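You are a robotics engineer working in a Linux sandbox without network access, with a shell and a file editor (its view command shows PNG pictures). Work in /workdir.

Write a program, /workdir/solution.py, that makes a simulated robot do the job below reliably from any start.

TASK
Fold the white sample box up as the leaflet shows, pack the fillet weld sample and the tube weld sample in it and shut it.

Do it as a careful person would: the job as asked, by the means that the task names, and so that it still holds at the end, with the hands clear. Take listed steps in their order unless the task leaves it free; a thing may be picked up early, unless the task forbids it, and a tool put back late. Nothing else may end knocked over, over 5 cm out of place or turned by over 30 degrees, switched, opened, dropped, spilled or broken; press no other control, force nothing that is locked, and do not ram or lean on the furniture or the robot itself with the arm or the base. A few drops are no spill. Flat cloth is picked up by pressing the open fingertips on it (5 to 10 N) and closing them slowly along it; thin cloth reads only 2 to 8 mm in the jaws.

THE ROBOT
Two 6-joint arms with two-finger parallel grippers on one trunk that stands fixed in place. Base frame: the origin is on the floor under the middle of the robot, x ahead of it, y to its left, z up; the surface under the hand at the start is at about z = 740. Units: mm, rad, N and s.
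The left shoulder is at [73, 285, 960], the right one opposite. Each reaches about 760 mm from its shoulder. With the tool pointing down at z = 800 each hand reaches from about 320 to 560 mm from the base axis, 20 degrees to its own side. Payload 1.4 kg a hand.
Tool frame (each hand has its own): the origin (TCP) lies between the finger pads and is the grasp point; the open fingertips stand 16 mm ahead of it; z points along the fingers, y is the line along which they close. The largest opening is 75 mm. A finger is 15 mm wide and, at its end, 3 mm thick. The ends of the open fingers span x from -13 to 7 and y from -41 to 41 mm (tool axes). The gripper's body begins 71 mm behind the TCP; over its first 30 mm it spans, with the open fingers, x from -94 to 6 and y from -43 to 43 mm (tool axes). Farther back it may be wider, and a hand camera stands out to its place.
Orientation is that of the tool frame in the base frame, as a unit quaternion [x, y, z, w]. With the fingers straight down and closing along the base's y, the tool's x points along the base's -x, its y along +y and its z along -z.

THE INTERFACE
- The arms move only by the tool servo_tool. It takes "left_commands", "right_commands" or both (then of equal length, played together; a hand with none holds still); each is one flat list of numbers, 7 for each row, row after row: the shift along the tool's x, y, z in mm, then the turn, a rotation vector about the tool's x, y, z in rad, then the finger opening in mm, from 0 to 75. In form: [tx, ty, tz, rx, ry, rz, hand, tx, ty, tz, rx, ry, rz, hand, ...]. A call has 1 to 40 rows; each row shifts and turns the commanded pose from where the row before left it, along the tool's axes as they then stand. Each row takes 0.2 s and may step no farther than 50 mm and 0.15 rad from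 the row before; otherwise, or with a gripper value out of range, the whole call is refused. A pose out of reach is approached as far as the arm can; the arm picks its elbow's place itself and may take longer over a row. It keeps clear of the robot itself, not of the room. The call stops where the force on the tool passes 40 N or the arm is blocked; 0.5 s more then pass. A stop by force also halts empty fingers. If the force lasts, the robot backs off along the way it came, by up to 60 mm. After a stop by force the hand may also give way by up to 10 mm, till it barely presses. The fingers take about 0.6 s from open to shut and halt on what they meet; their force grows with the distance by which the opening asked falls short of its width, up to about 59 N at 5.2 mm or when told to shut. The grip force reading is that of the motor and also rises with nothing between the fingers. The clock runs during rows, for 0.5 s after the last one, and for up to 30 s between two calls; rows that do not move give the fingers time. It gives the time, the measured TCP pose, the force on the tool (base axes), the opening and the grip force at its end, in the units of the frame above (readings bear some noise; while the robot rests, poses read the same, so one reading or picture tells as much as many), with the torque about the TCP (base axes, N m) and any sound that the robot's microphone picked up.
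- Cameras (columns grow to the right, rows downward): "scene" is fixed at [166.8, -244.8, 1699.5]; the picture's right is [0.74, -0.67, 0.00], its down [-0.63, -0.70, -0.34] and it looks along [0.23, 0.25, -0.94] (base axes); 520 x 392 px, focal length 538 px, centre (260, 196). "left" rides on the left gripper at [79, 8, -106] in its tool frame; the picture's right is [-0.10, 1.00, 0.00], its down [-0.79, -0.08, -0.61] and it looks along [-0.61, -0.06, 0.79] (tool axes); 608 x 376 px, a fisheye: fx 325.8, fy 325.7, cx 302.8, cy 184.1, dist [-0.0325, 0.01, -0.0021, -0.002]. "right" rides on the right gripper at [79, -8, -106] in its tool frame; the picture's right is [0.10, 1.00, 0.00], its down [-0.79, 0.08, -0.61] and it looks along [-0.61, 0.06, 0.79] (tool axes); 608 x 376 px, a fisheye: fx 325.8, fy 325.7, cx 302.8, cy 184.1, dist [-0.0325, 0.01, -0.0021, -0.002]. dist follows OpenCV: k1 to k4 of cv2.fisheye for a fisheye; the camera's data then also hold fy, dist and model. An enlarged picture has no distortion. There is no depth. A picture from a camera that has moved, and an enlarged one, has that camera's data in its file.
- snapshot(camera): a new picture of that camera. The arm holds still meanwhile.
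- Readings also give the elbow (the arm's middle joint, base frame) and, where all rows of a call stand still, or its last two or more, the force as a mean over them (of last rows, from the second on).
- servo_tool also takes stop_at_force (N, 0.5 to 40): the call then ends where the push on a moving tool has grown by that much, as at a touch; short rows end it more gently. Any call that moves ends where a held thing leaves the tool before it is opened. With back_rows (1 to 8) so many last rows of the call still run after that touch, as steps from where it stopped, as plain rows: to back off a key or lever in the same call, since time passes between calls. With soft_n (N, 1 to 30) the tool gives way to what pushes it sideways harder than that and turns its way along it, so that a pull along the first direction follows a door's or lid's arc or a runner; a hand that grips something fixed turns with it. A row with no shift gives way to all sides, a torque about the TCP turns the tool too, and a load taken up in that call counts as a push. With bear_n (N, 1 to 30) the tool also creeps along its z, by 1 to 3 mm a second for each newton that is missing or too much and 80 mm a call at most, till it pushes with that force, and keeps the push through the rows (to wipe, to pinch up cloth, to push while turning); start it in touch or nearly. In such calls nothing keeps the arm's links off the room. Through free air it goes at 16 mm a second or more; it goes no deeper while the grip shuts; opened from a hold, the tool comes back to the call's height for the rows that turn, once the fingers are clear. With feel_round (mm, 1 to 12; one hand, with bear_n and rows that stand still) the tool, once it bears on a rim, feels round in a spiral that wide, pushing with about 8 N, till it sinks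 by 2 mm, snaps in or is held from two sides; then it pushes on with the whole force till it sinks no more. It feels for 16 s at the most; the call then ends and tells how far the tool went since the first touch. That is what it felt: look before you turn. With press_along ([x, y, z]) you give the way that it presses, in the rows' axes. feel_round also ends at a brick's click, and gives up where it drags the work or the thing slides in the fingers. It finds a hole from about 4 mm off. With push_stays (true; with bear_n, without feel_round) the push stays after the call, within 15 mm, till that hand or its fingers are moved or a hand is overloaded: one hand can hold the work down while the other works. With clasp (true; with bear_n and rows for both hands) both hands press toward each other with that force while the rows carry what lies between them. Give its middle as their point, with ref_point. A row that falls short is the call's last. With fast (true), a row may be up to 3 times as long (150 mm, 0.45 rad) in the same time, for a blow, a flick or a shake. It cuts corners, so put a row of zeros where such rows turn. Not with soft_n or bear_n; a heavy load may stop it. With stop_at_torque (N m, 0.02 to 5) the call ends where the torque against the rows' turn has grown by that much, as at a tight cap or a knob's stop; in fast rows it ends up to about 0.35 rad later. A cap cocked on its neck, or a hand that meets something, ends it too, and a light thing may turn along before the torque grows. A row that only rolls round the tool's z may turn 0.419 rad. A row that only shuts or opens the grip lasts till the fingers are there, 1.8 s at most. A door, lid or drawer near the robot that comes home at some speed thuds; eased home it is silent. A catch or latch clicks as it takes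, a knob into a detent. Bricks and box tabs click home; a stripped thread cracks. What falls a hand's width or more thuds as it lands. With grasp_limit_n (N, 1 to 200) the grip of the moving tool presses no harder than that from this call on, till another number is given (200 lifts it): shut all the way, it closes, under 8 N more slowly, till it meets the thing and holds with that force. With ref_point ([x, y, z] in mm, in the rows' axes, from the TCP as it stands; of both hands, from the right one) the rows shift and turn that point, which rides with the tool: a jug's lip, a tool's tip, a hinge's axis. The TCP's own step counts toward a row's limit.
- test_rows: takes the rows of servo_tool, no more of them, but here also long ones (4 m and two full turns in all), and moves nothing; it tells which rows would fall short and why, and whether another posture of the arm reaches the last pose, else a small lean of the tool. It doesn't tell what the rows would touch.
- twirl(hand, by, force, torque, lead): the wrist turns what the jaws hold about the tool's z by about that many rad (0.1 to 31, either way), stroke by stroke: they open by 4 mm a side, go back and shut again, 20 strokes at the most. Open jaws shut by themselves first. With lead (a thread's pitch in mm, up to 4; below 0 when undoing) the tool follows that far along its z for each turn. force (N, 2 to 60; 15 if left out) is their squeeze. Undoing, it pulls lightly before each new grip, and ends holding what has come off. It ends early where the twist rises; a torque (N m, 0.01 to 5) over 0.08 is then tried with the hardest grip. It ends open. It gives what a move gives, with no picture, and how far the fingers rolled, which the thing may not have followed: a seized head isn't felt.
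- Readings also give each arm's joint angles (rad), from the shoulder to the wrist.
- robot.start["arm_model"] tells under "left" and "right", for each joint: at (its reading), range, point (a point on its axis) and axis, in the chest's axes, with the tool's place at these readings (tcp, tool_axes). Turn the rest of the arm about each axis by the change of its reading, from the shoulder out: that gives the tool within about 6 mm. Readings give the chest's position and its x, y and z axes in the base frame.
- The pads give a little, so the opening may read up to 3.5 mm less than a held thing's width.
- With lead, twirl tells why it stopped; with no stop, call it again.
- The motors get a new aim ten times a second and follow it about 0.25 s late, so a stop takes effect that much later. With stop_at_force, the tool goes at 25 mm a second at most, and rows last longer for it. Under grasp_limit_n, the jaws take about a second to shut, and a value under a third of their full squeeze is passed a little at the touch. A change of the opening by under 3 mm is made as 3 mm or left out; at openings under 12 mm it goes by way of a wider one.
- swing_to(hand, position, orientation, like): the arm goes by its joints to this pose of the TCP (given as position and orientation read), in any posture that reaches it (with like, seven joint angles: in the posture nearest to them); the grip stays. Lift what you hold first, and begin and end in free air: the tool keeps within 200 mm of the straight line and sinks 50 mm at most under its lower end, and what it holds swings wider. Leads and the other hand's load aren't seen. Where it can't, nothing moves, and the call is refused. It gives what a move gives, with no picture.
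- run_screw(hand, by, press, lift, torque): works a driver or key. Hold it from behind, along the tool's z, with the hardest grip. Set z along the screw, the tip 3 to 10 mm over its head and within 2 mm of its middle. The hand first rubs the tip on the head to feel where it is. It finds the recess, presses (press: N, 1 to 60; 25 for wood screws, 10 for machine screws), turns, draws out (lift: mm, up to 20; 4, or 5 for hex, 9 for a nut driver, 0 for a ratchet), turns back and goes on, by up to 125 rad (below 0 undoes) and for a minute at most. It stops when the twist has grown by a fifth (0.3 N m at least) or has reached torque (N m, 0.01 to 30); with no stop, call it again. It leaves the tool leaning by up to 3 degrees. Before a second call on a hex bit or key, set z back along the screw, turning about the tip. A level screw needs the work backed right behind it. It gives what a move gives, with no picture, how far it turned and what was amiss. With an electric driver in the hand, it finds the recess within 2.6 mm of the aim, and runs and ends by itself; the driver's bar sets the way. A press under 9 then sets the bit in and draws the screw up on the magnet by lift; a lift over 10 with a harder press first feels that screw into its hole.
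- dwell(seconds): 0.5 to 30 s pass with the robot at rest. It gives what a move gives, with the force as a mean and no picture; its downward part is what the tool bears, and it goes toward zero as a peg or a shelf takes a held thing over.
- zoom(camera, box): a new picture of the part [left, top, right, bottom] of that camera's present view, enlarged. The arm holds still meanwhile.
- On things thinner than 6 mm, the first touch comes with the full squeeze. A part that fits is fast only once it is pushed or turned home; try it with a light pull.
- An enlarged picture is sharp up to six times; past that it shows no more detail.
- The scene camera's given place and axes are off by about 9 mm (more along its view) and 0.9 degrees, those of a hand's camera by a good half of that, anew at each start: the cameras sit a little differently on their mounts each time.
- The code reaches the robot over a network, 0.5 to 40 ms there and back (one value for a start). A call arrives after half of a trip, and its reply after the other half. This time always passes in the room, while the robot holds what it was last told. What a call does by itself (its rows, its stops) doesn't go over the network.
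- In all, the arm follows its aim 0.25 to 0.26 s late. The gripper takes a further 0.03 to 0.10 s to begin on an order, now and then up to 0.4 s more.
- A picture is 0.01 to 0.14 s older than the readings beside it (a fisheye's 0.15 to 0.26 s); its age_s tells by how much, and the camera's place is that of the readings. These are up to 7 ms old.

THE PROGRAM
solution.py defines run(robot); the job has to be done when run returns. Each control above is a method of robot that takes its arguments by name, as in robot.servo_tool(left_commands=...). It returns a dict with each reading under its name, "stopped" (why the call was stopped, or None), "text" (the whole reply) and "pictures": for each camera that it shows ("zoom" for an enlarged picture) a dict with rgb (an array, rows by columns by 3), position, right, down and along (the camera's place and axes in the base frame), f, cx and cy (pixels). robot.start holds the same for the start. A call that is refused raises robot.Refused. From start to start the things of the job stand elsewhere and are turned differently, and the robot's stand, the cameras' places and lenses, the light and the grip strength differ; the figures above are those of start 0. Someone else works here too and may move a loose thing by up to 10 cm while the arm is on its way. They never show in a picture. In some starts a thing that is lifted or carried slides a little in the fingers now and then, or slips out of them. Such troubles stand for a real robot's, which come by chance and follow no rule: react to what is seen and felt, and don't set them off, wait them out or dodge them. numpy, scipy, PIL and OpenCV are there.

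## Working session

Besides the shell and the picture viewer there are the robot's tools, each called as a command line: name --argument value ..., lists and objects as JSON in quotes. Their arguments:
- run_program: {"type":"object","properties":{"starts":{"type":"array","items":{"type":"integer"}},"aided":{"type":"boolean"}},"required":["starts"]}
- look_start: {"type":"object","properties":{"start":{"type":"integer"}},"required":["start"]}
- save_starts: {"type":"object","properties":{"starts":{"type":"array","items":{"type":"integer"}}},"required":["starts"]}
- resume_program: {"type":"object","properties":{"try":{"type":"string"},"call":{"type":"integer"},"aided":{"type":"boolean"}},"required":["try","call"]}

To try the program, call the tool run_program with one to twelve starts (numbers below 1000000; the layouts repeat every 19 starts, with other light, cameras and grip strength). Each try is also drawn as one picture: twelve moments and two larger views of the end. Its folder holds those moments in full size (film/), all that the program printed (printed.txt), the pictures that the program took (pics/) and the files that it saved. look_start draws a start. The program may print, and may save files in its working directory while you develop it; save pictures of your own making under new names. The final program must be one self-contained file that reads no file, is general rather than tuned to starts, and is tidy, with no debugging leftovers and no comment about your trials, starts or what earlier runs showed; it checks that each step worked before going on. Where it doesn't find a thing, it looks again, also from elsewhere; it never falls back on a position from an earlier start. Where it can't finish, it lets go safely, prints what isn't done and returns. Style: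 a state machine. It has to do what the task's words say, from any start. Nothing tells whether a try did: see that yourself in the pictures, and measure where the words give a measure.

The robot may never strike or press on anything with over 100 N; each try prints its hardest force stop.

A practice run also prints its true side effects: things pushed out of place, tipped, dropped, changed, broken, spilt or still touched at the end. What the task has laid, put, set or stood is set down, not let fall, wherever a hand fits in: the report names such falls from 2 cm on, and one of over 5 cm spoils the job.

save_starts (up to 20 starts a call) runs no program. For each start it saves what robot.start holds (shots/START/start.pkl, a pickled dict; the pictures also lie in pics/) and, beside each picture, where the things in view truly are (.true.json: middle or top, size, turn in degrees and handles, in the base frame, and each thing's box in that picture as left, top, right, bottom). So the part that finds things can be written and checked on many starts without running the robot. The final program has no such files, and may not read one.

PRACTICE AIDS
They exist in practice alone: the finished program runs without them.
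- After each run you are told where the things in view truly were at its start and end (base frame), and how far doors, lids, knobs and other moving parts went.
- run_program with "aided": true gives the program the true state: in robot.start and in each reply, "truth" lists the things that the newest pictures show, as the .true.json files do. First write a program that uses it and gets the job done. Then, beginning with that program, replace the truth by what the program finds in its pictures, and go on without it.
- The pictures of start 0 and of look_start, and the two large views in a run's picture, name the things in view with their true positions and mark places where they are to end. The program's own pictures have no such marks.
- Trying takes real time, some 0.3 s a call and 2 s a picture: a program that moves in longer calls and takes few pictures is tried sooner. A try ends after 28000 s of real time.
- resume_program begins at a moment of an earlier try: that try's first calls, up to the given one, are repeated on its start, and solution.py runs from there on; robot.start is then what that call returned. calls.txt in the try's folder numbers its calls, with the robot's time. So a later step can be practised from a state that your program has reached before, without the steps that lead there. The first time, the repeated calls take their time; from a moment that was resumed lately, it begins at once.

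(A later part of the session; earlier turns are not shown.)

```bash
cd /workdir; cat src/h_strokes.py
```

```text
CREASE_MOMENT, EAR_MOMENT = 200.0, 75.0  # N mm


def grips(out, leans=((0, 0.0),), slants=((0, 0.0),)):
    """Hands and orientations that close along out: hand, R, the finger on that side, cost.

    With a lean the fingertips lead against out; with a slant they lead sideways."""
    across = cross(out, UP)
    for hand in HANDS:
        for finger in (1, -1):
            for lean, lean_cost in leans:
                for slant, slant_cost in slants:
                    yield hand, about(across, -lean) @ about(out, slant) @ aim(-UP, finger * out), finger, lean_cost + slant_cost


def both_ways(*pairs):
    return [(0, 0.0)] + [(s * value, cost) for value, cost in pairs for s in (1, -1)]


class Flap:
    """Panels that turn about a crease on the table; places are (along the crease, from the crease to the edge, cost)."""

    def __init__(self, crease, places, wedge=0.0):
        point, axis = PANELS[crease][1:3]
        self.crease, self.places, self.wedge = crease, places, wedge
        self.hinge, self.axis = np.array([*point, CARD / 2]), np.array([*axis, 0.0])
        self.out = cross(UP, self.axis)
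        self.panels = [name for name in NAMES if moved_by(crease, name)]

    def turned(self, angle, outward, upward):
        return about(self.axis, angle) @ (outward * self.out + upward * UP)

    def place(self, along, angle, radius, above=0.0):
        return self.hinge + along * np.abs(self.axis) + self.turned(angle, radius, above)

    def sweep(self, top):
        return [{self.crease: angle} for angle in np.arange(top, 0, -25)]

    def lift_strokes(self, top, opening=32.0):
        """Gets one finger under the flat edge and takes the flap round to an angle.

        One corner of the pad lifts the cut edge a little by friction while the finger rocks, so that its other corner
        stays low and can be turned in under the card."""
        strokes = []
        across = cross(self.out, UP)
        for (hand, upright, finger, _), rock, (along, length, cost) in itertools.product(grips(self.out), (1, -1), self.places):
            def way(angle, radius, above, push, pace, yaw=10, lean=10, slant=0):
                R = about(UP, -rock * yaw) @ about(across, -lean) @ about(self.out, -rock * slant) @ upright
                place = self.place(along, angle, radius, above - CARD / 2) - rock * 4 * R @ upright.T @ across
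                return Way(finger_at(place, R, opening, finger), opening, push, pace)

            def flat(reach, height, inward=0.0, upward=0.0, pace=4.0, **turn):
                return way(0, length + reach, height, self.turned(0, -inward, upward), pace, **turn)

            first = CREASE_MOMENT / length * min(1.0, 7 / length / math.radians(12))
            ways = [flat(6, 45, slant=10), flat(4.5, 7, pace=15, slant=4), flat(4.5, 0, 0, -1), flat(-1, 0, 3, -0.7),
                    flat(-1, 0, 2.5, -2.5), flat(-2, 0, 4, -2), flat(-2, 4, 4.5, 0, slant=10), flat(-2, 8, 4.5, first, slant=21),
                    flat(-2, 8, 4.5, first, slant=21, yaw=-3)]
            ways += self.carry(length, math.degrees(17 / length), top, lambda *stop: way(*stop, yaw=-2, lean=11, slant=21))
            strokes.append(Stroke(hand, ways, cost))
        return strokes

    def carry(self, length, start, top, way):
        """The stops that take the flap from one angle up to another with a finger behind it, and ease it back.

        The edge sticks to the pad at first, so the finger follows its arc till the flap is steep."""
        def stop(angle, strength, pace):
            radius, under = length - np.interp(angle, (65, 115), (2, 15)), np.interp(angle, (65, 115), (4, 0))
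            turn, squeeze = CREASE_MOMENT / radius, CREASE_MOMENT / length * np.interp(angle, (15, 65), (1.0, 0))
            push = self.turned(angle, -squeeze, turn) + self.turned(170, 0, self.wedge * max(0, angle - 133))
            return way(angle, radius - under * math.sin(math.radians(angle)), -under * math.cos(math.radians(angle)), strength * push, pace)

        angles = np.union1d(np.arange(start, min(top, 127), 14), np.linspace(min(top, 133), top, 3))
        back = rest_after(top) - 16
        ways = [stop(a, 1.0, 5 if a < 50 else 8) for a in angles]
        ways += [stop(a, 0.6 * (a - back) / (top - back), 14) for a in np.linspace(top, back, 5)[1:]]
        clear = way(back, length + 8, 0, NO_PUSH, 14)
        return ways + [clear, Way(pose(p=35 * UP) @ clear.T, clear.opening)]

    def nudge_job(self, start):
        """Shut fingers push the standing wall in from outside, so that it rests as upright as its crease lets it."""
        strokes = []
        for hand, R, cost, along in ((h, R, c, a) for h in HANDS for R, c in zip(HOLD_TURNS, HOLD_COSTS) if c < 1 for a in (0,)):
            def way(angle, gap, force=0.0, rise=0.0, pace=6.0):
                T = against(self.place(along, angle, 44, -CARD / 2), self.turned(angle, 0, -1), R, 0.0, 0, gap)
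                return Way(pose(p=rise * UP) @ T, 0.0, -force * self.out, pace)

            ways = [way(start, 14, rise=45), way(start, 14, pace=14), way(91, 0, 1.5), way(91, 0, 3), way(91, 0, 3), way(85, 10),
                    way(85, 12, rise=45, pace=14)]
            strokes.append(Stroke(hand, ways, cost))
        return Job(strokes, pressing([(x, y, 0.0) for x in (-30, 30) for y in (-40, 0, 40, 180)]), self.panels)


def rest_after(angle):
    """Where a crease comes to rest after it was bent this far."""
    return max(0.57 * (angle - 12), angle - 63, 0.0)


class Ear:
    """An ear on a standing side wall, and finger poses about its crease."""

    def __init__(self, end, side):
        self.name, self.wall = f'{end} ear{side}', 'side' + side
        self.out = np.array([1.0 if side == '+' else -1.0, 0.0, 0.0])
        self.along = np.array([0.0, 1.0 if end == 'back' else -1.0, 0.0])
        self.sign = dot(cross(self.out, self.along), UP)

    def job(self, wall, start, tops):
        spots = [(x, y, abs(y) / 120) for x in (-30, 30) for y in (-170, -50, 0, 50, 180)]
        return Job(self.turn_strokes(wall, start, tops), pressing(spots), [self.name], [{self.name: a} for a in (45, 90, 135)])

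    def turn_strokes(self, wall, start, tops):
        """The fingers take the ear loosely between them and turn with it."""
        strokes = []
        for hand, finger, (slant, slant_cost), top in itertools.product(HANDS, (1, -1), both_ways((14, 0.5), (28, 2.0)), tops):
            def way(wall, angle, opening=7.0, strength=0.0, height=36.0, pace=8.0):
                T = panel_poses({self.wall: wall, self.name: angle})[self.name]
                place = (76.5 + height) * self.out + (78.2 + 44) * self.along
                R = about(UP, slant) @ aim(-self.out, finger * UP)
                return Way(T @ finger_at(place, R), opening, T[:3, 2] * strength * EAR_MOMENT / 44, pace)

            back = rest_after(top)
            ways = [way(wall, start, 34, height=80), way(wall, start, 34, pace=12), way(87, start, pace=6)]
            ways += [way(88, a, strength=0.7) for a in np.linspace(start + 12, top, 2 + int((top - start) / 22))]
            ways += [way(88, a, strength=0.3, pace=12) for a in np.linspace(top, back, 4)[1:3]]
            ways += [way(87, back, pace=12), way(87, back, 24), way(87, back, 24, height=80, pace=14)]
            strokes.append(Stroke(hand, ways, slant_cost + (max(tops) - top) / 4))
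        return strokes


EARS = [Ear(end, side) for end in ('back', 'front') for side in '+-']
SIDES = {s: Flap('side' + s, [(0, 58.5, 0.5), (28, 58.5, 0), (-28, 58.5, 0), (55, 58.5, 1), (-55, 58.5, 1)], 1.15) for s in '+-'}
FRONT = Flap('front', [(0, 120.5, 0), (10, 120.5, 0.5), (-10, 120.5, 0.5), (42, 123.0, 30), (-42, 123.0, 30)])
WINGS = {s: Flap('wing' + s, [(233, 50.3, 0), (214, 50.3, 0.5), (252, 50.3, 0.5)]) for s in '+-'}
TUCK = Flap('flap', [(0, 48.5, 0), (36, 48.5, 0.3), (-36, 48.5, 0.3)])


def roll_strokes(start, curl):
    """One finger takes the front wall up and its inner wall over the ears; the other backs the wall for the pinch."""
    strokes = []
    out, inward = FRONT.out, -FRONT.out
    for (hand, R, finger, cost), along in itertools.product(
            grips(out, both_ways((10, 2.0)), both_ways((12, 0.5), (24, 2.0))), (0, 18, -18)):
        def way(y, z, opening, push=NO_PUSH, pace=8.0):
            return Way(finger_at(np.array([along, y, z]), R, opening, -finger), opening, push, pace)

        def bent(wall, inner, force, opening=66.0, off=0.0, rise=0.0, pace=6.0):
            crease = FRONT.place(0, wall, 58.3)
            edge = crease + FRONT.turned(inner, 62, 0) - [0, 7, 11]
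            face = crease + FRONT.turned(inner, np.interp(inner, (105, 190, 250), (51, 48, 38)), -1.5 - np.interp(inner, (180, 270), (0, 6.7)))
            _, y, z = edge if inner < 105 else face - [0, 3 * (inner < 170), 0]
            return way(y - off, z + rise, opening or y + 84, [0, force[0], -force[1]], pace)

        ways = [bent(start, start + curl, (0, 0), 66, 12, 50), bent(start, start + curl, (0, 0), 66, 12, pace=14)]
        ways += [bent(a, a + curl + (a - start) / 4, (a / 55, 0)) for a in np.linspace(start, 85, 6)]
        ways += [bent(*stop) for stop in ((92, 115, (3, 1)), (92, 135, (2.5, 2.5)), (92, 155, (1.5, 3.3)), (92, 175, (0.3, 3.8)), (90, 192, (0, 4)),
                                          (90, 205, (1, 4), 0), (90, 220, (2, 3.5), 0), (90, 235, (2.5, 3), 0), (90, 250, (2.5, 2), 0))
                 if stop[1] > 100 + curl]
        ways += [way(-73.5, 24, 8.0, 3 * inward, 3.0), way(-73.5, 24, 8.0, 5 * inward, 3.0), way(-73.5, 24, 8.0, NO_PUSH, 3.0)]
        ways += [way(-62, 24, 32.0), way(-62, 100, 32.0, pace=16)]
        strokes.append(Stroke(hand, ways, cost + abs(along) / 30))
    return strokes


LID_PANELS = ['back', 'lid', 'wing+', 'wing-', 'flap']
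RIM, RIM_FORCE = 62.0, 14.0


def raise_job(angles, spots, top=82.0):
    """The fingers pinch a standing wing near the lid's crease and take the back wall up by it."""
    strokes = []
    for hand, side, finger, slant in itertools.product(HANDS, (1, -1), (1, -1), (20, 32, 44, 56)):
        wing = 'wing+' if side > 0 else 'wing-'

        def way(back, opening, strength=0.0, away=0.0, pace=12.0):
            T = panel_poses({**angles, 'back': back})[wing]
            grip = finger_at(np.array([side * 94.0, 195.0, 0.0]), about(UP, side * slant) @ aim([-side, 0, 0], finger * UP))
            return Way(T @ grip @ pose(p=-away * UP), opening, strength * about(LENGTHWISE, back) @ UP, pace)

        start, rest = angles['back'], rest_after(top)
        ways = [way(start, 32, away=65), way(start, 32), way(start, 0, pace=6)]
        ways += [way(a, 0, 2.5) for a in np.linspace(start, top, 6)[1:]] + [way(a, 0) for a in np.linspace(top, rest, 3)[1:]]
        strokes.append(Stroke(hand, ways + [way(rest, 28, pace=8), way(rest, 28, away=75)], 0.0))
    return Job(strokes, pressing(spots), ['wing+', 'wing-'], [{'back': top}])


def close_job(angles):
    """One finger gets under the lid and takes the back wall up; the other then presses the lid down over the box."""
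    strokes = []
    for (hand, R, finger, cost), steep in itertools.product(grips(CROSSWISE, slants=both_ways((14, 0.5), (28, 2.0))), (48, 38)):
        def way(y, z, lean, opening=0.0, push=0.0, pace=14.0):
            T = finger_at(np.array([0.0, y, z]), about(LENGTHWISE, -lean) @ R, opening, finger)
            return Way(T, opening, [0, -push, 0], pace, TIP + [0, finger * opening / 2, 0])

        def astride(lid, push, pace=6.0):
            """The rear finger on the back wall and the front one on the lid."""
            slope = math.radians(90 - lid)
            return way(83, 42, math.degrees(slope + math.asin(19.3 * math.cos(slope) / 75)), 75.0, push, pace)

        ways = [way(290, 110, steep), way(280, 34, steep, pace=24), way(190, 30, steep, pace=20), way(125, 30, steep, push=1.5),
                way(100, 38, steep, push=4), way(83, 42, steep, push=6), way(83, 42, steep, 40, 7, 6), way(83, 42, steep, 75, 7, 6)]
        ways += [astride(lid, push) for lid, push in ((60, 6), (60, 2), (70, 2), (80, 2), (90, 3))]
        strokes.append(Stroke(hand, ways, cost + (48 - steep) / 4))
    rim = pressing([(x, -78.5, abs(x) / 30) for x in (0, 25, -25)], RIM_FORCE, RIM, HOLD_TURNS[:, 1, 2] > 0.45)
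    return Job(strokes, rim, LID_PANELS, [{'back': 90, 'lid': a} for a in (40, 60)])


def tucking(hold, lid, flap, gap=0.0):
    """The stop at which the holding hand's fingertips bear on the outside of the flap."""
    place = apply(panel_poses({'back': 89, 'lid': lid, 'flap': flap})['flap'], [0, 293 + 32, -CARD / 2 - 4 - gap])
    return Way(finger_at(np.array([apply(hold.T, TIP)[0], place[1], max(place[2], RIM + 9)]), hold.T[:3, :3]), 0.0, pace=6)
```

```bash
cd /workdir; cat src/g_crew.py
```

```text
OTHER = {'left': 'right', 'right': 'left'}
STANDBY = {h: pose(aim(-UP, [0, 1, 0]), [290, 330 * SIDE[h], 950]) for h in HANDS}
HOLD_FORCE, DRAG_FORCE, TABLE_GRIP = 23.0, 8.0, 0.42
GUIDE_GAIN = np.array([0.12, 0.12, 0.35])  # N / mm
EASY, DRAG_COST = 20.0, 5.0
BETWEEN_ARMS = np.array([380.0, 0.0])
PLACES = np.array([(x, y, math.radians(yaw)) for x in range(300, 501, 25) for y in range(-175, 246, 35) for yaw in range(-45, 46, 15)])
DRAG_SPOTS = [(0, 0, 0), (30, 40, 0.5), (-30, 40, 0.5), (30, -40, 0.5), (-30, -40, 0.5)]
ROLL = ['front', 'top', 'inner', 'front ear+', 'front ear-']
FINGER_END = np.array([(x, y, z) for z, back, thick in ((16, -13, 3.2), (-8, -24, 9), (-24, -39, 16)) for x in (back, 7) for y in (0, thick)], float)


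def finger_at(place, R, opening=0.0, finger=0):
    """The tool pose that puts the end of one finger's pad (finger 1 or -1, or 0 for between them) at a place."""
    return pose(R, place - R @ (TIP + [0, finger * opening / 2, -0.5]))


def against(place, normal, R, opening, finger, gap=0.0):
    """The tool pose at which a finger (0: both, shut), its end as high as a place, stands a gap off a steep plane there."""
    T = finger_at(place, R, opening, finger)
    hull = np.vstack([(FINGER_END + [0, opening / 2, 0]) * [1, s, 1] for s in ((finger,) if finger else (1, -1))])
    away = normal * [1, 1, 0] / (1 - normal[2] ** 2)
    return pose(p=away * (gap - dot(apply(T, hull) - place, normal).min())) @ T


def holding_turns():
    """Orientations for a shut hand that presses down, and what each costs."""
    turns, costs = [], []
    for lean in (0, 18, 32, 45):
        for toward in np.arange(0, 360, 30) if lean else (0,):
            for roll in np.radians(np.arange(0, 360, 30)):
                turns.append(about(level(math.radians(toward)), lean) @ aim(-UP, level(roll)))
                costs.append((lean / 22) ** 2)
    return np.array(turns), np.array(costs)


HOLD_TURNS, HOLD_COSTS = holding_turns()


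def hovering(T, height, along=0.4):
    """A pose drawn back till it is this much higher: straight up (along = 0), along its fingers (1) or in between."""
    back = (1 - along) * UP - along * T[..., :3, 2]
    T = T.copy()
    T[..., :3, 3] += back * height / back[..., 2:]
    return T


def raised(hand, T, height):
    """A pose lifted to a height over the table, and drawn toward the arm's root as far as its reach demands."""
    T = pose(p=(0, 0, max(0, TABLE + height - T[2, 3]))) @ T
    home = unit((ROOT * [1, SIDE[hand], 1] - T[:3, 3]) * [1, 1, 0])
    for _ in range(4):
        T = pose(p=home * max(0, 20 - joints_for(hand, T)[1])) @ T
    return T


def remoteness(places, place):
    """How far the box's ends move between places, roughly."""
    return np.linalg.norm((places - place) * [1, 1, 170], axis=-1)


def detours(hand, start, goal):
    """Poses to pass through between two others, the plainest first."""
    yield []
    pairs = [[raised(hand, T, height) for T in (start, goal)] for height in (130, 190, 260)]
    yield from pairs
    yield from ([a, STANDBY[hand], b] for a, b in pairs)
    ends = joints_for(hand, np.array([start, goal, STANDBY[hand]]))[0]
    dice = np.random.default_rng(0)
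    for k in range(60):
        q = dice.dirichlet([1, 1, 0.7]) @ ends + dice.normal(0, [0.2, 0.15, 0.15, 0.25, 0.25, 0.5])
        middle = raised(hand, arm_at(hand, np.clip(q, JOINT_LOW + 0.3, JOINT_HIGH - 0.3))[0], 110)
        yield [pairs[0][0]] * (k % 2) + [middle] + [pairs[0][1]] * (k // 2 % 2)


class Stroke:
    """One way of doing a move: a hand, its stops in the box frame from above the work to clear of it, and a cost."""

    def __init__(self, hand, ways, cost, check=None):
        self.hand, self.ways, self.cost, self.check = hand, ways, cost, check


class Holds:
    """Tool poses in the box frame at which a hand could hold the box, with their costs.

    The hand comes with its fingers this far open, shuts them and presses down; the panels that it touches are no obstacles."""

    def __init__(self, T, cost, force, opening=0.0, touched=()):
        self.T, self.cost, self.force, self.opening, self.touched = np.array(T), np.array(cost), force, opening, list(touched)


def pressing(spots, force=HOLD_FORCE, height=CARD + 1, turns=slice(None)):
    """Shut fingertips on the card at one of these spots (x, y, cost)."""
    T = [pose(R, (x, y, height) - R @ TIP) for x, y, _ in spots for R in HOLD_TURNS[turns]]
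    return Holds(T, [spot[2] + cost for spot in spots for cost in HOLD_COSTS[turns]], force, 0.0, ROLL * (height > 20))


def pinching(angles, walls, alongs, force):
    """The fingers on both faces of one of these standing walls, at one of these places along it."""
    frames, T, costs = panel_poses(angles), [], []
    for wall, finger, along, (slant, cost) in itertools.product(walls, (1, -1), alongs, both_ways((14, 0.5), (28, 1.5), (42, 3.5))):
        point, axis = (np.array([*v, 0.0]) for v in PANELS[wall][1:3])
        out = cross(UP, axis)
        place = point + 38 * out + along * np.abs(axis) + 3.3 * (wall == 'front') * UP
        T.append(frames[wall] @ finger_at(place, about(UP, slant) @ aim(-out, finger * UP)))
        costs.append(cost + abs(along - alongs[0]) / 60)
    return Holds(T, costs, force, 32.0, list(walls) + ROLL * ('front' in walls))


class Job:
    """Strokes that would each do a move, the ways to hold the box meanwhile, the panels touched and the angles passed."""

    def __init__(self, strokes, holds, worked, sweep=()):
        self.strokes, self.holds, self.worked, self.sweep = strokes, holds, worked, sweep
        work = np.mean([stroke.ways[len(stroke.ways) // 2].T[:2, 3] for stroke in strokes], 0)
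        self.place = np.array([*(BETWEEN_ARMS - (work + holds.T[:, :2, 3].mean(0)) / 2), 0.0]) if holds else None


class Hold:
    """A hand that holds the box down; T is its true pose in the box frame, anchor its readings there."""

    def __init__(self, hand, T, force, opening):
        self.hand, self.T, self.force, self.opening, self.anchor = hand, T, force, opening, None

    def over(self, height):
        return hovering(self.T, height, 1.0 if self.opening else 0.0)


class Crew:
    """Both hands at work on the box: one holds it down while the other makes strokes."""

    def __init__(self, world):
        self.world, self.rig = world, world.rig
        self.hold = None

    def poses(self, hand, ways):
        B = self.world.box
        return Poses(self.world, hand, B @ np.array([w.T for w in ways]), np.array([w.opening for w in ways], float),
                     np.array([w.push for w in ways]) @ B[:3, :3].T, np.array([w.point for w in ways]))

    def readings(self, hand, ways):
        B = self.world.box
        return [Way(self.world.reading_for(hand, B @ w.T), w.opening, B[:3, :3] @ w.push, w.pace, w.point) for w in ways]

    def card(self, but=(), **changes):
        return apply(self.world.box, card_points({**self.world.angles, **changes}, but))

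    def free_holds(self, hand, holds, card):
        """The holds that are free of everything but the other hand: box poses, Poses, costs."""
        T, cost = holds.T, holds.cost + 6
        if self.hold and self.hold.hand == hand and self.hold.force == holds.force:
            cost = cost - 6 * (np.abs(T - self.hold.T).max((1, 2)) < 1e-6)
        poses = Poses(self.world, hand, self.world.box @ T, holds.opening / 2, -holds.force * UP)
        keep = np.argsort(cost + tightness(poses.room))[:min(700, np.sum(poses.room > 0))]
        poses = poses.pick(keep)
        poses.room = np.minimum.reduce([poses.room, poses.gap_to(card, 4), poses.gap_to(self.world.clutter)])
        free = poses.room > 0
        return T[keep][free], poses.pick(free), cost[keep][free]

    def choose(self, job):
        """The cost of the roomiest stroke for a job, the stroke, and a hold to go with it."""
        card = self.card(job.worked)
        ranked = []
        for stroke in job.strokes:
            poses = self.poses(stroke.hand, stroke.ways)
            room = poses.room.min()
            if room > 0:
                room = min(room, poses.gap_to(card, 8).min(), poses.gap_to(self.world.clutter).min())
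            if room > 0:
                ranked.append((stroke.cost + tightness(room), stroke, poses))
        best, holds = (np.inf, None, None), {}
        for own, stroke, poses in sorted(ranked, key=lambda entry: entry[0])[:14]:
            if own >= best[0]:
                break
            if not job.holds:
                return own, stroke, None
            hand = OTHER[stroke.hand]
            if hand not in holds:
                swept = np.vstack([self.card(job.holds.touched, **angles) for angles in [{}, *job.sweep]])
                swept = swept[np.unique(swept.round(), axis=0, return_index=True)[1]]
                holds[hand] = self.free_holds(hand, job.holds, swept)
            T, held, cost = holds[hand]
            if len(T):
                total = own + cost + tightness(np.minimum(held.room, held.gap_from(poses)))
                if total.min() < best[0]:
                    best = (total.min(), stroke, Hold(hand, T[total.argmin()], job.holds.force, job.holds.opening))
        return best

    def better_place(self, job, to_beat):
        """The place (x, y, turn) for the box that makes most room for a job, or None if none beats a cost."""
        world, home = self.world, self.world.belief.x[BOX].copy()
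        places = PLACES if self.standing_walls() else PLACES[PLACES[:, 2] == 0] + [0, 0, home[2]]
        places = places[world.free_for(places)]
        boxes, own = np.array([box_pose(place) for place in places]).reshape(-1, 1, 4, 4), np.full(len(places), np.inf)
        for stroke in job.strokes:
            T = boxes @ np.array([w.T for w in stroke.ways[::3]])
            own = np.minimum(own, stroke.cost + tightness(arm_room(world, stroke.hand, T.reshape(-1, 4, 4)).reshape(T.shape[:2]).min(1)))
        effort = DRAG_COST + remoteness(places, home) / 40
        hope = own + effort + (remoteness(places, job.place) / 15 if job.holds else 0)
        best, tried = (to_beat, None), np.array([home])
        for k in np.argsort(hope):
            if len(tried) > 16:
                break
            if own[k] + effort[k] + 6 * bool(job.holds) < best[0] and remoteness(tried, places[k]).min() > 40:
                tried = np.vstack([tried, places[k]])
                world.belief.x[BOX] = places[k]
                best = min(best, (self.choose(job)[0] + effort[k], places[k]), key=lambda entry: entry[0])
        world.belief.x[BOX] = home
        return best[1]

    def standing_walls(self):
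        return [name for name in ('side+', 'side-', 'front') if self.world.angles[name] > 70]

    def shunt(self, place):
        """Slides and turns the box over the table by a standing wall."""
        world, home, best = self.world, self.world.belief.x[BOX].copy(), (np.inf, None)
        self.release()
        boxes = np.array([box_pose(x) for x in np.linspace(home, place, 2 + int(remoteness(place, home) / 25))])
        for hand, wall in itertools.product(HANDS, self.standing_walls()):
            holds = pinching(world.angles, [wall], (0, 30, -30), 1.0)
            card = self.card(holds.touched)
            for T, cost in zip(holds.T, holds.cost):
                hold = Hold(hand, T, holds.force, holds.opening)
                poses = Poses(world, hand, np.concatenate([boxes @ T, boxes[[0, -1]] @ hold.over(50)]), hold.opening, NO_PUSH)
                room = poses.room.min()
                if room > 0:
                    room = min(room, poses.pick([0]).gap_to(card, 8)[0], poses.gap_to(world.clutter).min())
                best = min(best, (cost + tightness(room), hold), key=lambda entry: entry[0])
        hold = best[1]
        if hold is None:
            if remoteness(place, home) < 50:
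                raise Trouble('no hand can move the box')
            return self.shunt((home + place) / 2)
        self.take_hold(hold)
        hand = hold.hand
        held = inv(world.tool(hand)) @ world.box
        self.rig.move(hand, *[Way(world.reading_for(hand, B @ inv(held)), 0.0, -UP, 14) for B in boxes[1:]], rest=2)
        B = world.tool(hand) @ held
        world.belief.x[BOX] = B[0, 3], B[1, 3], math.atan2(B[1, 0], B[0, 0])
        world.nudged(4.0, 2.0)
        hold.anchor = self.rig.at[hand].copy()
        self.let_go()
        world.look(hand)

    def drag(self, place):
        """Slides the flat blank over the table under one hand's fingertips."""
        world, best = self.world, (np.inf, None)
        shift = (place - world.belief.x[BOX]) * [1, 1, 0]
        self.release()
        for hand in HANDS:
            T, poses, cost = self.free_holds(hand, pressing(DRAG_SPOTS, DRAG_FORCE), self.card())
            for part in (0.5, 1.0):
                later = Poses(world, hand, pose(p=part * shift) @ poses.T, 0.0, -DRAG_FORCE * UP + TABLE_GRIP * DRAG_FORCE * unit(shift))
                poses.room = np.minimum.reduce([poses.room, later.room, later.gap_to(world.clutter)])
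            total = cost + tightness(poses.room)
            if len(T) and total.min() < best[0]:
                best = (total.min(), Hold(hand, T[total.argmin()], DRAG_FORCE, 0.0))
        hold = best[1]
        if hold is None:
            if np.linalg.norm(shift) < 50:
                raise Trouble('no hand can slide the box')
            return self.drag(place - shift / 2)
        self.take_hold(hold)
        hand, start = hold.hand, world.tool(hold.hand)[:3, 3]
        way = world.reading_for(hand, pose(p=shift) @ world.tool(hand))
        pull = DRAG_FORCE * (TABLE_GRIP * unit(shift) - UP)
        self.rig.move(hand, Way(hold.anchor, 0.0, pull), Way(way, 0.0, pull, 12), rest=2)
        lack = np.clip(self.rig.miss(hand) @ unit(shift), 0, 30)
        self.rig.move(hand, Way(way, 0.0, pull + 0.12 * lack * unit(shift)), rest=3)
        hold.anchor = self.rig.at[hand].copy()
        world.belief.x[:2] += (world.tool(hand)[:3, 3] - start)[:2]
        world.nudged(4.0, 2.0)
        self.let_go()
        world.look(hand)

    def release(self):
        if self.hold:
            self.withdraw(OTHER[self.hold.hand])
            self.let_go()

    def standing(self, hand):
        return Poses(self.world, hand, self.world.tool(hand, self.rig.goal[hand])[None], self.rig.opening[hand], self.rig.push[hand])

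    def route(self, hand, goal, opening):
        """The roomiest of a few ways through free air to a true pose: its room and its rows."""
        start, other = self.world.tool(hand, self.rig.goal[hand]), self.standing(OTHER[hand])
        card, best = self.card(), (-np.inf, None)
        for via in detours(hand, start, goal):
            stops, stretch = joints_for(hand, np.array([start] + via + [goal]))
            if stretch[1:].min() < 0:
                continue
            q = []
            for a, b in zip(stops, stops[1:]):
                T = arm_at(hand, np.linspace(a, b, 9))[0]
                shift = np.linalg.norm(np.diff(T[:, :3, 3], axis=0), axis=1).max()
                turn = np.linalg.norm(rotvec(np.swapaxes(T[:-1, :3, :3], 1, 2) @ T[1:, :3, :3]), axis=1).max()
                q += list(np.linspace(a, b, 1 + math.ceil(8 * max(shift / 36, turn / 0.12, 1e-3)))[1:])
            poses = Poses(self.world, hand, arm_at(hand, np.array(q))[0], max(opening, self.rig.opening[hand]), NO_PUSH)
            room = np.minimum.reduce([poses.room, poses.gap_to(card), poses.gap_to(self.world.clutter), poses.gap_from(other) + 6,
                                      poses.true[:, :, 2].min(1) - TABLE])
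            spare = (room - np.minimum(min(room[0], room[-1]) - 1, 18)).min()
            if spare > best[0] and room.min() > 0:
                best = (spare, [Way(T, opening) for T in arm_at(hand, poses.q)[0]])
            if best[0] >= 0:
                break
        return best

    def travel(self, hand, goal, opening):
        spare, rows = self.route(hand, goal, opening)
        if spare < 0 and not self.hold and goal is not STANDBY[hand]:
            self.withdraw(OTHER[hand])
            spare, rows = self.route(hand, goal, opening)
        if rows is None:
            raise Trouble(f'no free way for the {hand} hand')
        stop = self.rig.play({hand: rows}, rest=2)
        if stop:
            raise Trouble(f'the {hand} hand was stopped on its way: {stop}')

    def withdraw(self, hand):
        if np.linalg.norm(self.world.tool(hand)[:3, 3] - STANDBY[hand][:3, 3]) > 25:
            self.travel(hand, STANDBY[hand], self.rig.opening[hand])

    def take_hold(self, hold):
        hand, world, rig = hold.hand, self.world, self.rig
        self.withdraw(OTHER[hand])
        self.travel(hand, world.box @ hold.over(50 if hold.opening else 70), hold.opening)
        world.look(hand)
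        if hold.opening:
            self.perform(hand, [Way(hold.T, hold.opening, pace=12), Way(hold.T, 0.0, pace=6)], rest=3)
        else:
            self.perform(hand, [Way(hold.over(8), 0.0, pace=20), Way(hold.T, 0.0, -3 * UP, 4)])
        hold.anchor, self.hold = rig.at[hand].copy(), hold
        rig.move(hand, Way(hold.anchor, 0.0, -hold.force * UP))
        world.nudged(2.0, 0.8)

    def let_go(self):
        if self.hold:
            hold, self.hold = self.hold, None
            self.rig.move(hold.hand, Way(hold.anchor, 0.0), Way(hold.anchor, hold.opening, pace=6), *self.readings(
                hold.hand, [Way(hold.over(8), pace=4), Way(hold.over(50 if hold.opening else 70), pace=20)]))
            self.world.nudged(2.0, 0.8)

    def prepare(self, job):
        """Chooses a stroke, has the box placed and held for it and brings the working hand to its first stop."""
        cost, stroke, hold = self.choose(job)
        for _ in range(4):
            place = self.better_place(job, cost) if cost > EASY else None
            if place is None:
                break
            self.shunt(place) if self.standing_walls() else self.drag(place)
            cost, stroke, hold = self.choose(job)
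        if stroke is None:
            raise Trouble(f'no room to work on the {job.worked[0]}')
        if not (hold and self.hold and hold.hand == self.hold.hand and np.array_equal(hold.T, self.hold.T)):
            self.release()
            if hold:
                self.take_hold(hold)
            else:
                self.withdraw(OTHER[stroke.hand])
        self.travel(stroke.hand, self.world.box @ stroke.ways[0].T, stroke.ways[0].opening)
        self.world.look(stroke.hand)
        return stroke

    def perform(self, hand, ways, **options):
        """Plays stops given in the box frame; the holding hand leans against the working one's push."""
        rows = self.rig.track(hand, self.readings(hand, ways))
        for _ in range(3):
            tracks = {hand: rows}
            if self.hold:
                tracks[self.hold.hand] = [Way(self.hold.anchor, 0.0, -self.hold.force * UP - 0.7 * row.push * [1, 1, 0]) for row in rows]
            stop = self.rig.play(tracks, **options)
            if not stop:
                return
            if 'left the tool' not in stop and stop != 'out of reach':
                break
            at, width = self.rig.at[hand][:3, 3], self.rig.width[hand]
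            rows = rows[np.argmin([np.linalg.norm(row.T[:3, 3] - at) + abs(row.opening - width) / 2 for row in rows]):]
        raise Trouble(f'the {hand} hand was stopped at its work: {stop}')

    def lack(self, hand, way):
        """How far the fingertips are from a stop, in the box frame."""
        return apply(way.T, TIP) - apply(inv(self.world.box) @ self.world.tool(hand), TIP)

    def creep(self, hand, way, within=2.5):
        """Slides the fingertips over the table to a stop by force alone: a command far ahead of them would dig them in."""
        heading = unit(way.push * [1, 1, 0])
        for extra in np.arange(0, 3, 0.6):
            short = max(0.0, self.lack(hand, way) @ heading - 1.5)
            self.perform(hand, [Way(pose(p=-short * heading) @ way.T, way.opening, way.push + extra * (heading + 0.3 * UP), way.pace)])
            if self.lack(hand, way) @ heading < within:
                return True
        return False

    def guide(self, hand, ways, within=6.0, most=5.0):
        """Plays stops one by one, pushing harder toward each till the fingertips are there; returns what the last one lacks."""
        extra = np.zeros(3)
        for way in ways:
            for _ in range(3):
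                self.perform(hand, [Way(way.T, way.opening, way.push + extra, way.pace, way.point)])
                lack = self.lack(hand, way)
                extra = np.clip(extra + lack * GUIDE_GAIN, -most, most)
                if np.linalg.norm(lack) < within:
                    break
        return lack
```

```bash
cd /workdir; cat src/b_rig.py; cat src/dev.py
```

```text
HANDS = ('left', 'right')
# How far each joint comes to rest behind its command, going down and going up.
LAG_LOW = np.radians([-0.22, -0.75, -0.75, -0.15, -0.25, -0.45])
LAG_HIGH = np.radians([0.22, 0.75, 0.30, 0.45, 0.25, 0.45])
LAG_GAIN = 4.0
STIFFNESS = np.array([80.0, 80.0, 80.0, 10.0, 10.0, 10.0]) * 1000  # N mm / rad
MOST_OFFSET = 108.0  # A command much farther than this from the hand counts as blocked.
TIP = np.array([-1.5, 0.0, 16.5])
NO_PUSH = np.zeros(3)


class Trouble(Exception):
    """A step cannot be done as planned."""


class Way:
    """A stop on a hand's way: tool pose, finger opening, the force to put on the world, mm a row to get there,
    and the point of the tool that pushes."""

    def __init__(self, T, opening=None, push=NO_PUSH, pace=30.0, point=TIP):
        self.T, self.opening, self.push, self.pace, self.point = T, opening, np.asarray(push, float), pace, point


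def turned_about(point, vec):
    R = rot(vec)
    return pose(R, point - R @ point)


def tip_jacobian(hand, q, point=TIP):
    T, points, axes = arm_at(hand, q)
    tip = dot(T[..., :3, :3], point[..., None, :]) + T[..., :3, 3]
    return cross(axes, tip[..., None, :] - points)


def loaded(hand, q, push, point=TIP):
    """The joint command that makes a point of the tool push with a force while the joints stand at q."""
    return q + dot(tip_jacobian(hand, q, point), push[..., None, :]) / STIFFNESS


def spare_turn(q):
    """How far the joints are from their ends, in half degrees, which weigh like mm of clearance."""
    return 2 * np.degrees(np.minimum(q - JOINT_LOW, JOINT_HIGH - q)).min(-1)


def spare_reach(hand, T):
    q, stretch = joints_for(hand, T)
    return np.minimum(2 * stretch, spare_turn(q))


class Rig:
    """The two arms, driven by absolute poses in terms of their readings, with the joints' friction led."""

    def __init__(self, robot):
        self.robot = robot
        self.at, self.force, self.torque, self.width, self.squeeze, self.joints = {}, {}, {}, {}, {}, {}
        self.read(robot.start)
        self.goal = {h: self.at[h].copy() for h in HANDS}
        self.cmd = {h: self.at[h].copy() for h in HANDS}
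        self.lead = {h: np.zeros(6) for h in HANDS}
        self.trim = {h: np.zeros(6) for h in HANDS}
        self.push = {h: NO_PUSH for h in HANDS}
        self.opening = {h: float(self.width[h]) for h in HANDS}

    def read(self, reply):
        self.reply = reply
        for h in HANDS:
            if h + '_position' in reply:
                self.at[h] = pose(Rotation.from_quat(reply[h + '_orientation']).as_matrix(), reply[h + '_position'])
                self.force[h] = np.array(reply[h + '_force'], float)
                self.torque[h] = np.array(reply[h + '_torque'], float)
                self.width[h] = reply[h + '_width']
                self.squeeze[h] = reply[h + '_gripper_force']
                self.joints[h] = np.delete(reply[h + '_joint angles'], 2)

    def row(self, hand, way):
        q = joints_for(hand, way.T)[0]
        change = wrap(q - joints_for(hand, self.goal[hand])[0])
        self.lead[hand] = np.clip(self.lead[hand] + LAG_GAIN * change, LAG_LOW, LAG_HIGH)
        self.trim[hand] = self.trim[hand] * math.exp(-np.abs(change).max() / 0.5)
        bent = loaded(hand, q, way.push, way.point) - q
        bent *= MOST_OFFSET / max(MOST_OFFSET, np.linalg.norm(arm_at(hand, q + bent)[0][:3, 3] - way.T[:3, 3]))
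        step = inv(self.cmd[hand]) @ arm_at(hand, q + bent + self.lead[hand] + self.trim[hand])[0]
        shift, turn = step[:3, 3], rotvec(step[:3, :3])
        shift = shift * min(1.0, 49.5 / max(np.linalg.norm(shift), 1e-9))
        turn = turn * min(1.0, 0.149 / max(np.linalg.norm(turn), 1e-9))
        self.cmd[hand] = self.cmd[hand] @ pose(rot(turn), shift)
        self.goal[hand], self.opening[hand], self.push[hand] = way.T.copy(), way.opening, way.push
        return [float(v) for v in (*shift, *turn, min(75.0, max(0.0, way.opening)))]

    def play(self, tracks, rest=1, **options):
        """Plays rows given as {hand: [Way, ...]}; returns why it stopped, or None."""
        for h, track in tracks.items():
            if min(spare_reach(h, way.T) for way in track) < 2:
                raise Trouble(f'the {h} hand cannot reach')
        count = max(len(t) for t in tracks.values()) + rest
        for first in range(0, count, 40):
            span = range(first, min(first + 40, count))
            commands = {h + '_commands': [v for i in span for v in self.row(h, track[min(i, len(track) - 1)])]
                        for h, track in tracks.items()}
            self.read(self.robot.servo_tool(**commands, **options))
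            short = [h for h in tracks if f'{h} hand out of reach' in self.reply['text']]
            for h in HANDS if self.reply['stopped'] else short:
                self.lose_track(h)
            if self.reply['stopped'] or short:
                return self.reply['stopped'] or 'out of reach'
        return None

    def lose_track(self, hand):
        """The robot has put its own command in place of ours: start again from the readings."""
        self.goal[hand], self.push[hand], self.trim[hand] = self.at[hand].copy(), NO_PUSH, np.zeros(6)
        self.cmd[hand] = arm_at(hand, joints_for(hand, self.at[hand])[0] + self.lead[hand])[0]

    def track(self, hand, ways):
        """Rows from the last goal through these stops."""
        rows = []
        last = Way(self.goal[hand], self.opening[hand], self.push[hand])
        for way in ways:
            opening = last.opening if way.opening is None else way.opening
            shift = np.linalg.norm(way.T[:3, 3] - last.T[:3, 3]) + abs(opening - last.opening) / 2
            angle = np.linalg.norm(rotvec(last.T[:3, :3].T @ way.T[:3, :3]))
            n = math.ceil(max(1, shift / way.pace, angle / 0.12, np.linalg.norm(way.push - last.push) / 2.5))
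            rows += [Way(blend(last.T, way.T, s), last.opening + s * (opening - last.opening), last.push + s * (way.push - last.push),
                         point=way.point) for s in np.arange(1, n + 1) / n]
            last = rows[-1]
        return rows

    def move(self, hand, *ways, rest=1, **options):
        return self.play({hand: self.track(hand, ways)}, rest, **options)

    def felt(self, hand):
        """The force that the fingertips put on the world, from how far the joints are held off their command."""
        q = joints_for(hand, self.at[hand])[0]
        off = wrap(joints_for(hand, self.cmd[hand])[0] - q) - self.lead[hand]
        doubt = (LAG_HIGH - LAG_LOW) / 2
        return np.linalg.lstsq(tip_jacobian(hand, q) / (STIFFNESS * doubt)[:, None], off / doubt, rcond=None)[0]

    def miss(self, hand):
        return self.goal[hand][:3, 3] - self.at[hand][:3, 3]

    def settle(self, hand, within=1.0, tries=3):
        """In free air, takes out what friction has left between the goal and the readings."""
        for _ in range(tries):
            goal, miss = self.goal[hand], np.linalg.norm(self.miss(hand))
            if miss > 6 or np.linalg.norm(rotvec(goal[:3, :3].T @ self.at[hand][:3, :3])) > 0.03:
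                self.lose_track(hand)
                self.move(hand, Way(goal))
                continue
            if miss < within:
                break
            error = wrap(joints_for(hand, self.goal[hand])[0] - joints_for(hand, self.at[hand])[0])
            lead = np.clip(self.lead[hand] + LAG_GAIN * error, LAG_LOW, LAG_HIGH)
            self.trim[hand] = self.trim[hand] + 0.8 * error * (np.abs(lead - self.lead[hand]) < np.abs(error))
            self.lead[hand] = lead
            self.move(hand, Way(self.goal[hand]))

    def snap(self, camera):
        self.reply = self.robot.snapshot(camera=camera)
        return self.reply['pictures'][camera]

    def zoom(self, camera, box):
        self.reply = self.robot.zoom(camera=camera, box=[int(v) for v in box])
        return self.reply['pictures']['zoom']


import pickle
LOG = []
_f = open('log.txt', 'w')
np.set_printoptions(precision=1, suppress=True, linewidth=200)
X, Y = np.eye(3)[:2]
def log(*a):
    print(*a, file=_f, flush=True)
def truth(reply):
    return {t['name'].replace('white sample box ', ''): t for t in reply.get('truth', [])}
TN={'side+':'right side','side-':'left side','back ear+':'right back ear','back ear-':'left back ear','front ear+':'right front ear','front ear-':'left front ear','front':'front wall','top':'wall top','inner':'inner wall','back':'back wall','lid':'lid','wing+':'right lid wing','wing-':'left lid wing','flap':'lid flap'}
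SHORT={'side+':'S+','side-':'S-','back ear+':'be+','back ear-':'be-','front ear+':'fe+','front ear-':'fe-','front':'F','top':'T','inner':'I','back':'B','lid':'L','wing+':'w+','wing-':'w-','flap':'fl'}
def true_angles(reply):
    th = truth(reply)
    return {k: th[v]['now'] for k, v in TN.items() if v in th}
_last = {}
def angles(reply, full=False):
    b = truth(reply).get('white sample box', {}); A = true_angles(reply)
    if b: A['box'] = (*b['centre'], b['yaw'], b['tilt'])
    out = ' '.join('%s=%s' % (SHORT.get(k, k), '%.0f' % v if k != 'box' else ','.join('%d' % u for u in v)) for k, v in A.items()
                   if (v != _last.get(k) if k == 'box' else abs(v - (0 if full else _last.get(k, 0))) > 0.9))
    for k, v in A.items():
        if k == 'box' or abs(v - _last.get(k, 0)) > 0.9: _last[k] = v
    return out
def keep(w, cam, tag, pic=None):
    rig = w.rig
    p = rig.snap(cam) if pic is None else pic
    LOG.append(dict(tag=tag, cam=cam, pic=p, at=dict(rig.at), width=dict(rig.width), truth=truth(rig.reply), x=w.belief.x.copy(), P=w.belief.P.copy(), last_look=dict(w.last_look)))
    pickle.dump(LOG[-1], open('d%03d_%s.pkl' % (rig.robot.n, cam), 'wb'))
    return p
def zoom_at(rig, P, half=45):
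    c = rig.__dict__.get('scene_data')
    d = np.asarray(P) - c['position']; u = c['cx'] + c['f'] * (d @ c['right']) / (d @ c['along']); v = c['cy'] + c['f'] * (d @ c['down']) / (d @ c['along'])
    half = half * c['f'] / np.linalg.norm(d)
    u = np.clip(u, half, 520 - half); v = np.clip(v, half * .75, 392 - half * .75)
    return rig.zoom('scene', [u - half, v - half * .75, u + half, v + half * .75])
def seed(w, reply, sig=1.0):
    th = truth(reply); b = th['white sample box']
    for i, (v, s) in enumerate(zip((b['centre'][0], b['centre'][1], math.radians(b['yaw'])), (sig, sig, 0.01 * sig))): w.belief.loosen(i, s, v)
    for k, v in TN.items():
        if v in th: w.expect(k, th[v]['now'], 1.0)
def sync(w):
    for k, v in true_angles(w.rig.reply).items(): w.expect(k, v, 1.0)
def look(w, h, reaches=(20,) + SETTLE, tag=''):
    p = keep(w, h, tag); sync(w)
    v = w.view(h, p); before = w.tool(h)[:3, 3] if h != 'scene' else 0
    r = w.fit([v], w.belief, reaches=reaches)
    if r.share < 0.55 and 'white sample box' in truth(w.rig.reply):
        log('  RESEED, share %.2f' % r.share); seed(w, w.rig.reply, 2.0); r = w.fit([v], w.belief, reaches=reaches)
    if r.share > 0.4: w.belief = r
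    b = truth(w.rig.reply).get('white sample box')
    log('  look', w.rig.robot.n, h, tag, 'share %.2f seen %d' % (r.share, r.seen.sum()), 'moved', (w.tool(h)[:3, 3] - before) if h != 'scene' else '',
        'boxerr', w.belief.x[:3] * [1, 1, 57.3] - [*b['centre'][:2], b['yaw']] if b else '')
    return p
World.look = look
def lean(toward, deg, cam_dir):
    a, c = math.radians(toward), math.radians(cam_dir)
    R = aim([0, 0, -1], [math.sin(c), -math.cos(c), 0])
    return rot(np.array([math.sin(a), -math.cos(a), 0]) * math.radians(deg)) @ R
def calibrate(c):
    w, rig = c.world, c.rig
    rig.play({h: rig.track(h, [Way(STANDBY[h])]) for h in HANDS})
    rig.scene_data = {k: v for k, v in keep(w, 'scene', 'scene').items() if k != 'rgb'}
    for h in HANDS:
        s = SIDE[h]
        for i, (p, cd) in enumerate([((20, 0, 130), 180 - 40 * s), ((10, 60 * s, 50), 180 - 90 * s), ((-30, -20, 50), 180)]):
            c.travel(h, w.box @ finger_at(np.array(p, float), lean(0, 0, cd)), 75.0)
            pic = look(w, h, (40, 30, 20) + SETTLE)
            if i == 0: log('tips', w.see_fingertips(h, pic))
        c.withdraw(h)
class Rec:
    def __init__(self, robot, n=0):
        self.r, self.n, self.start, self.Refused = robot, n, robot.start, robot.Refused
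    def __getattr__(self, name):
        f = getattr(self.r, name)
        def call(**k):
            out = f(**k); self.n += 1
            odd = [l for l in out['text'].split('\n') if not l.startswith(('time_s', 'left_', 'right_', 'chest', 'left joints allow', 'right joints allow', 'truth', 'picture', 'stops so far')) and l.strip()]
            if name not in ('snapshot', 'zoom', 'test_rows') and (out.get('stopped') or odd): log('   !! call', self.n, name, out.get('stopped'), '::', ' | '.join(odd)[:400])
            return out
        return call
def ckpt(c, name, **extra):
    w, rig = c.world, c.rig
    d = dict(n=rig.robot.n, rig={k: v for k, v in rig.__dict__.items() if k not in ('robot', 'reply')}, hold=c.hold and vars(c.hold),
             w={k: (v.__dict__ if isinstance(v, Belief) else v) for k, v in w.__dict__.items() if k != 'rig'}, extra=extra)
    pickle.dump(d, open('ck_%s.pkl' % name, 'wb')); log('CKPT', name, 'call', rig.robot.n, angles(rig.reply, True))
def restore(robot, path):
    import glob
    run, name = path.split('/')
    d = pickle.load(open(glob.glob('/workdir/runs/%s*/ck_%s.pkl' % (run, name))[0], 'rb'))
    rig = Rig.__new__(Rig); rig.__dict__.update(d['rig']); rig.robot = Rec(robot, d['n']); rig.reply = robot.start
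    w = World(rig); b = d['w'].pop('belief'); w.__dict__.update(d['w']); w.belief.__dict__.update(b)
    c = Crew(w)
    if d['hold']: c.hold = Hold(None, None, 23.0, 0.0); c.hold.__dict__.update(d['hold'])
    return c, w, rig
def begin(robot):
    rig = Rig(Rec(robot)); w = World(rig); seed(w, robot.start); c = Crew(w)
    return c, w, rig
def tip(w, h, tag='', finger=0):
    rig = w.rig; R = w.box[:3, :3]
    log(tag, h[0], 'tip', apply(inv(w.box) @ w.tool(h), TIP + [0, finger * rig.width[h] / 2, -.5]), 'w %.0f' % rig.width[h], 'miss', (rig.miss(h) @ R).round().astype(int), 'felt', (rig.felt(h) @ R).round().astype(int), '|', angles(rig.reply))
def shot(w, P=(0, 0, 30), half=170):
    keep(w, 'scene', 'z', zoom_at(w.rig, apply(w.box, P), half))
def tell(c, s):
    T = s.ways[2].T; h = c.hold
    log('stroke %s z%s x%s' % (s.hand, (T[:3, 2] * 10).round().astype(int), (T[:3, 0] * 10).round().astype(int)), 'hold %s z%s felt %s' % (apply(h.T, TIP)[:2].round(), (h.T[:3, 2] * 10).round().astype(int), c.rig.felt(h.hand).round()) if h else '')
def stepwise(c, s, every=2, shots=(), first=1, last=None, P=(0, 0, 30), scene=False):
    tell(c, s); ways = s.ways[:last]
    for i in range(first, len(ways), every):
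        c.perform(s.hand, ways[i:i + every]); scene and shot(c.world, (0, 70, 60), 200); tip(c.world, s.hand, ' %d' % min(i + every - 1, len(ways) - 1))
        if any(i <= k < i + every for k in shots): shot(c.world, P); keep(c.world, s.hand, 'mid')
    sync(c.world); c.world.nudged(4, 1.5)
def tipzoom(w, h, finger, half=24):
    cam = Camera(w.rig.snap(h)) if not hasattr(w, 'cam_' + h) else getattr(w, 'cam_' + h); setattr(w, 'cam_' + h, cam)
    u, v = cam.pixels(apply(inv(w.true_mount(h, w.belief.x)), [6, finger * w.rig.width[h] / 2, 12]))
    w.rig.zoom(h, [u - half * 1.6, v - half, u + half * 1.6, v + half])
def guard(f):
    def run(robot):
        try: f(robot)
        except Exception:
            import traceback; log(traceback.format_exc()[-500:])
    return run
def samples_clutter(w, reply):
    pts = []
    for n, t in truth(reply).items():
        if 'weld sample' in n: pts += [np.array(t['centre']) + [dx, dy, 10] for dx in (-30, 0, 30) for dy in (-30, 0, 30)]
    w.clutter = np.array(pts).reshape(-1, 3)
def ear(c, e, tops, every=4):
    w = c.world
    stepwise(c, c.prepare(e.job(w.angles[e.wall], w.angles[e.name], tops)), every)
_drag = Crew.drag
def _d(self, shift):
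    log('DRAG', shift); _drag(self, shift); log('  ->', angles(self.rig.reply))
Crew.drag = _d
_shunt = Crew.shunt
def _s(self, place):
    log('SHUNT', place * [1, 1, 57.3]); _shunt(self, place); log('  ->', angles(self.rig.reply))
Crew.shunt = _s
def lift(c, job, every=4):
    w = c.world
    for k in range(3):
        s = c.prepare(job); h = s.hand; tell(c, s)
        c.perform(h, s.ways[1:2]); c.rig.settle(h); tip(w, h, ' near'); c.perform(h, s.ways[2:3]); tip(w, h, ' down')
        ok = c.creep(h, s.ways[3]); tip(w, h, ' creep %s' % ok)
        c.perform(h, s.ways[4:10]); tip(w, h, ' walk'); lack = c.lack(h, s.ways[9]); log('  lack', lack)
        if np.linalg.norm(lack) < 14:
            log('  guide', c.guide(h, s.ways[10:13])); tip(w, h, ' guided'); stepwise(c, s, every, first=13); return
        c.perform(h, [Way(pose(p=(0, 0, 40)) @ s.ways[9].T, 32.0, pace=14)]); s.cost += 3
```

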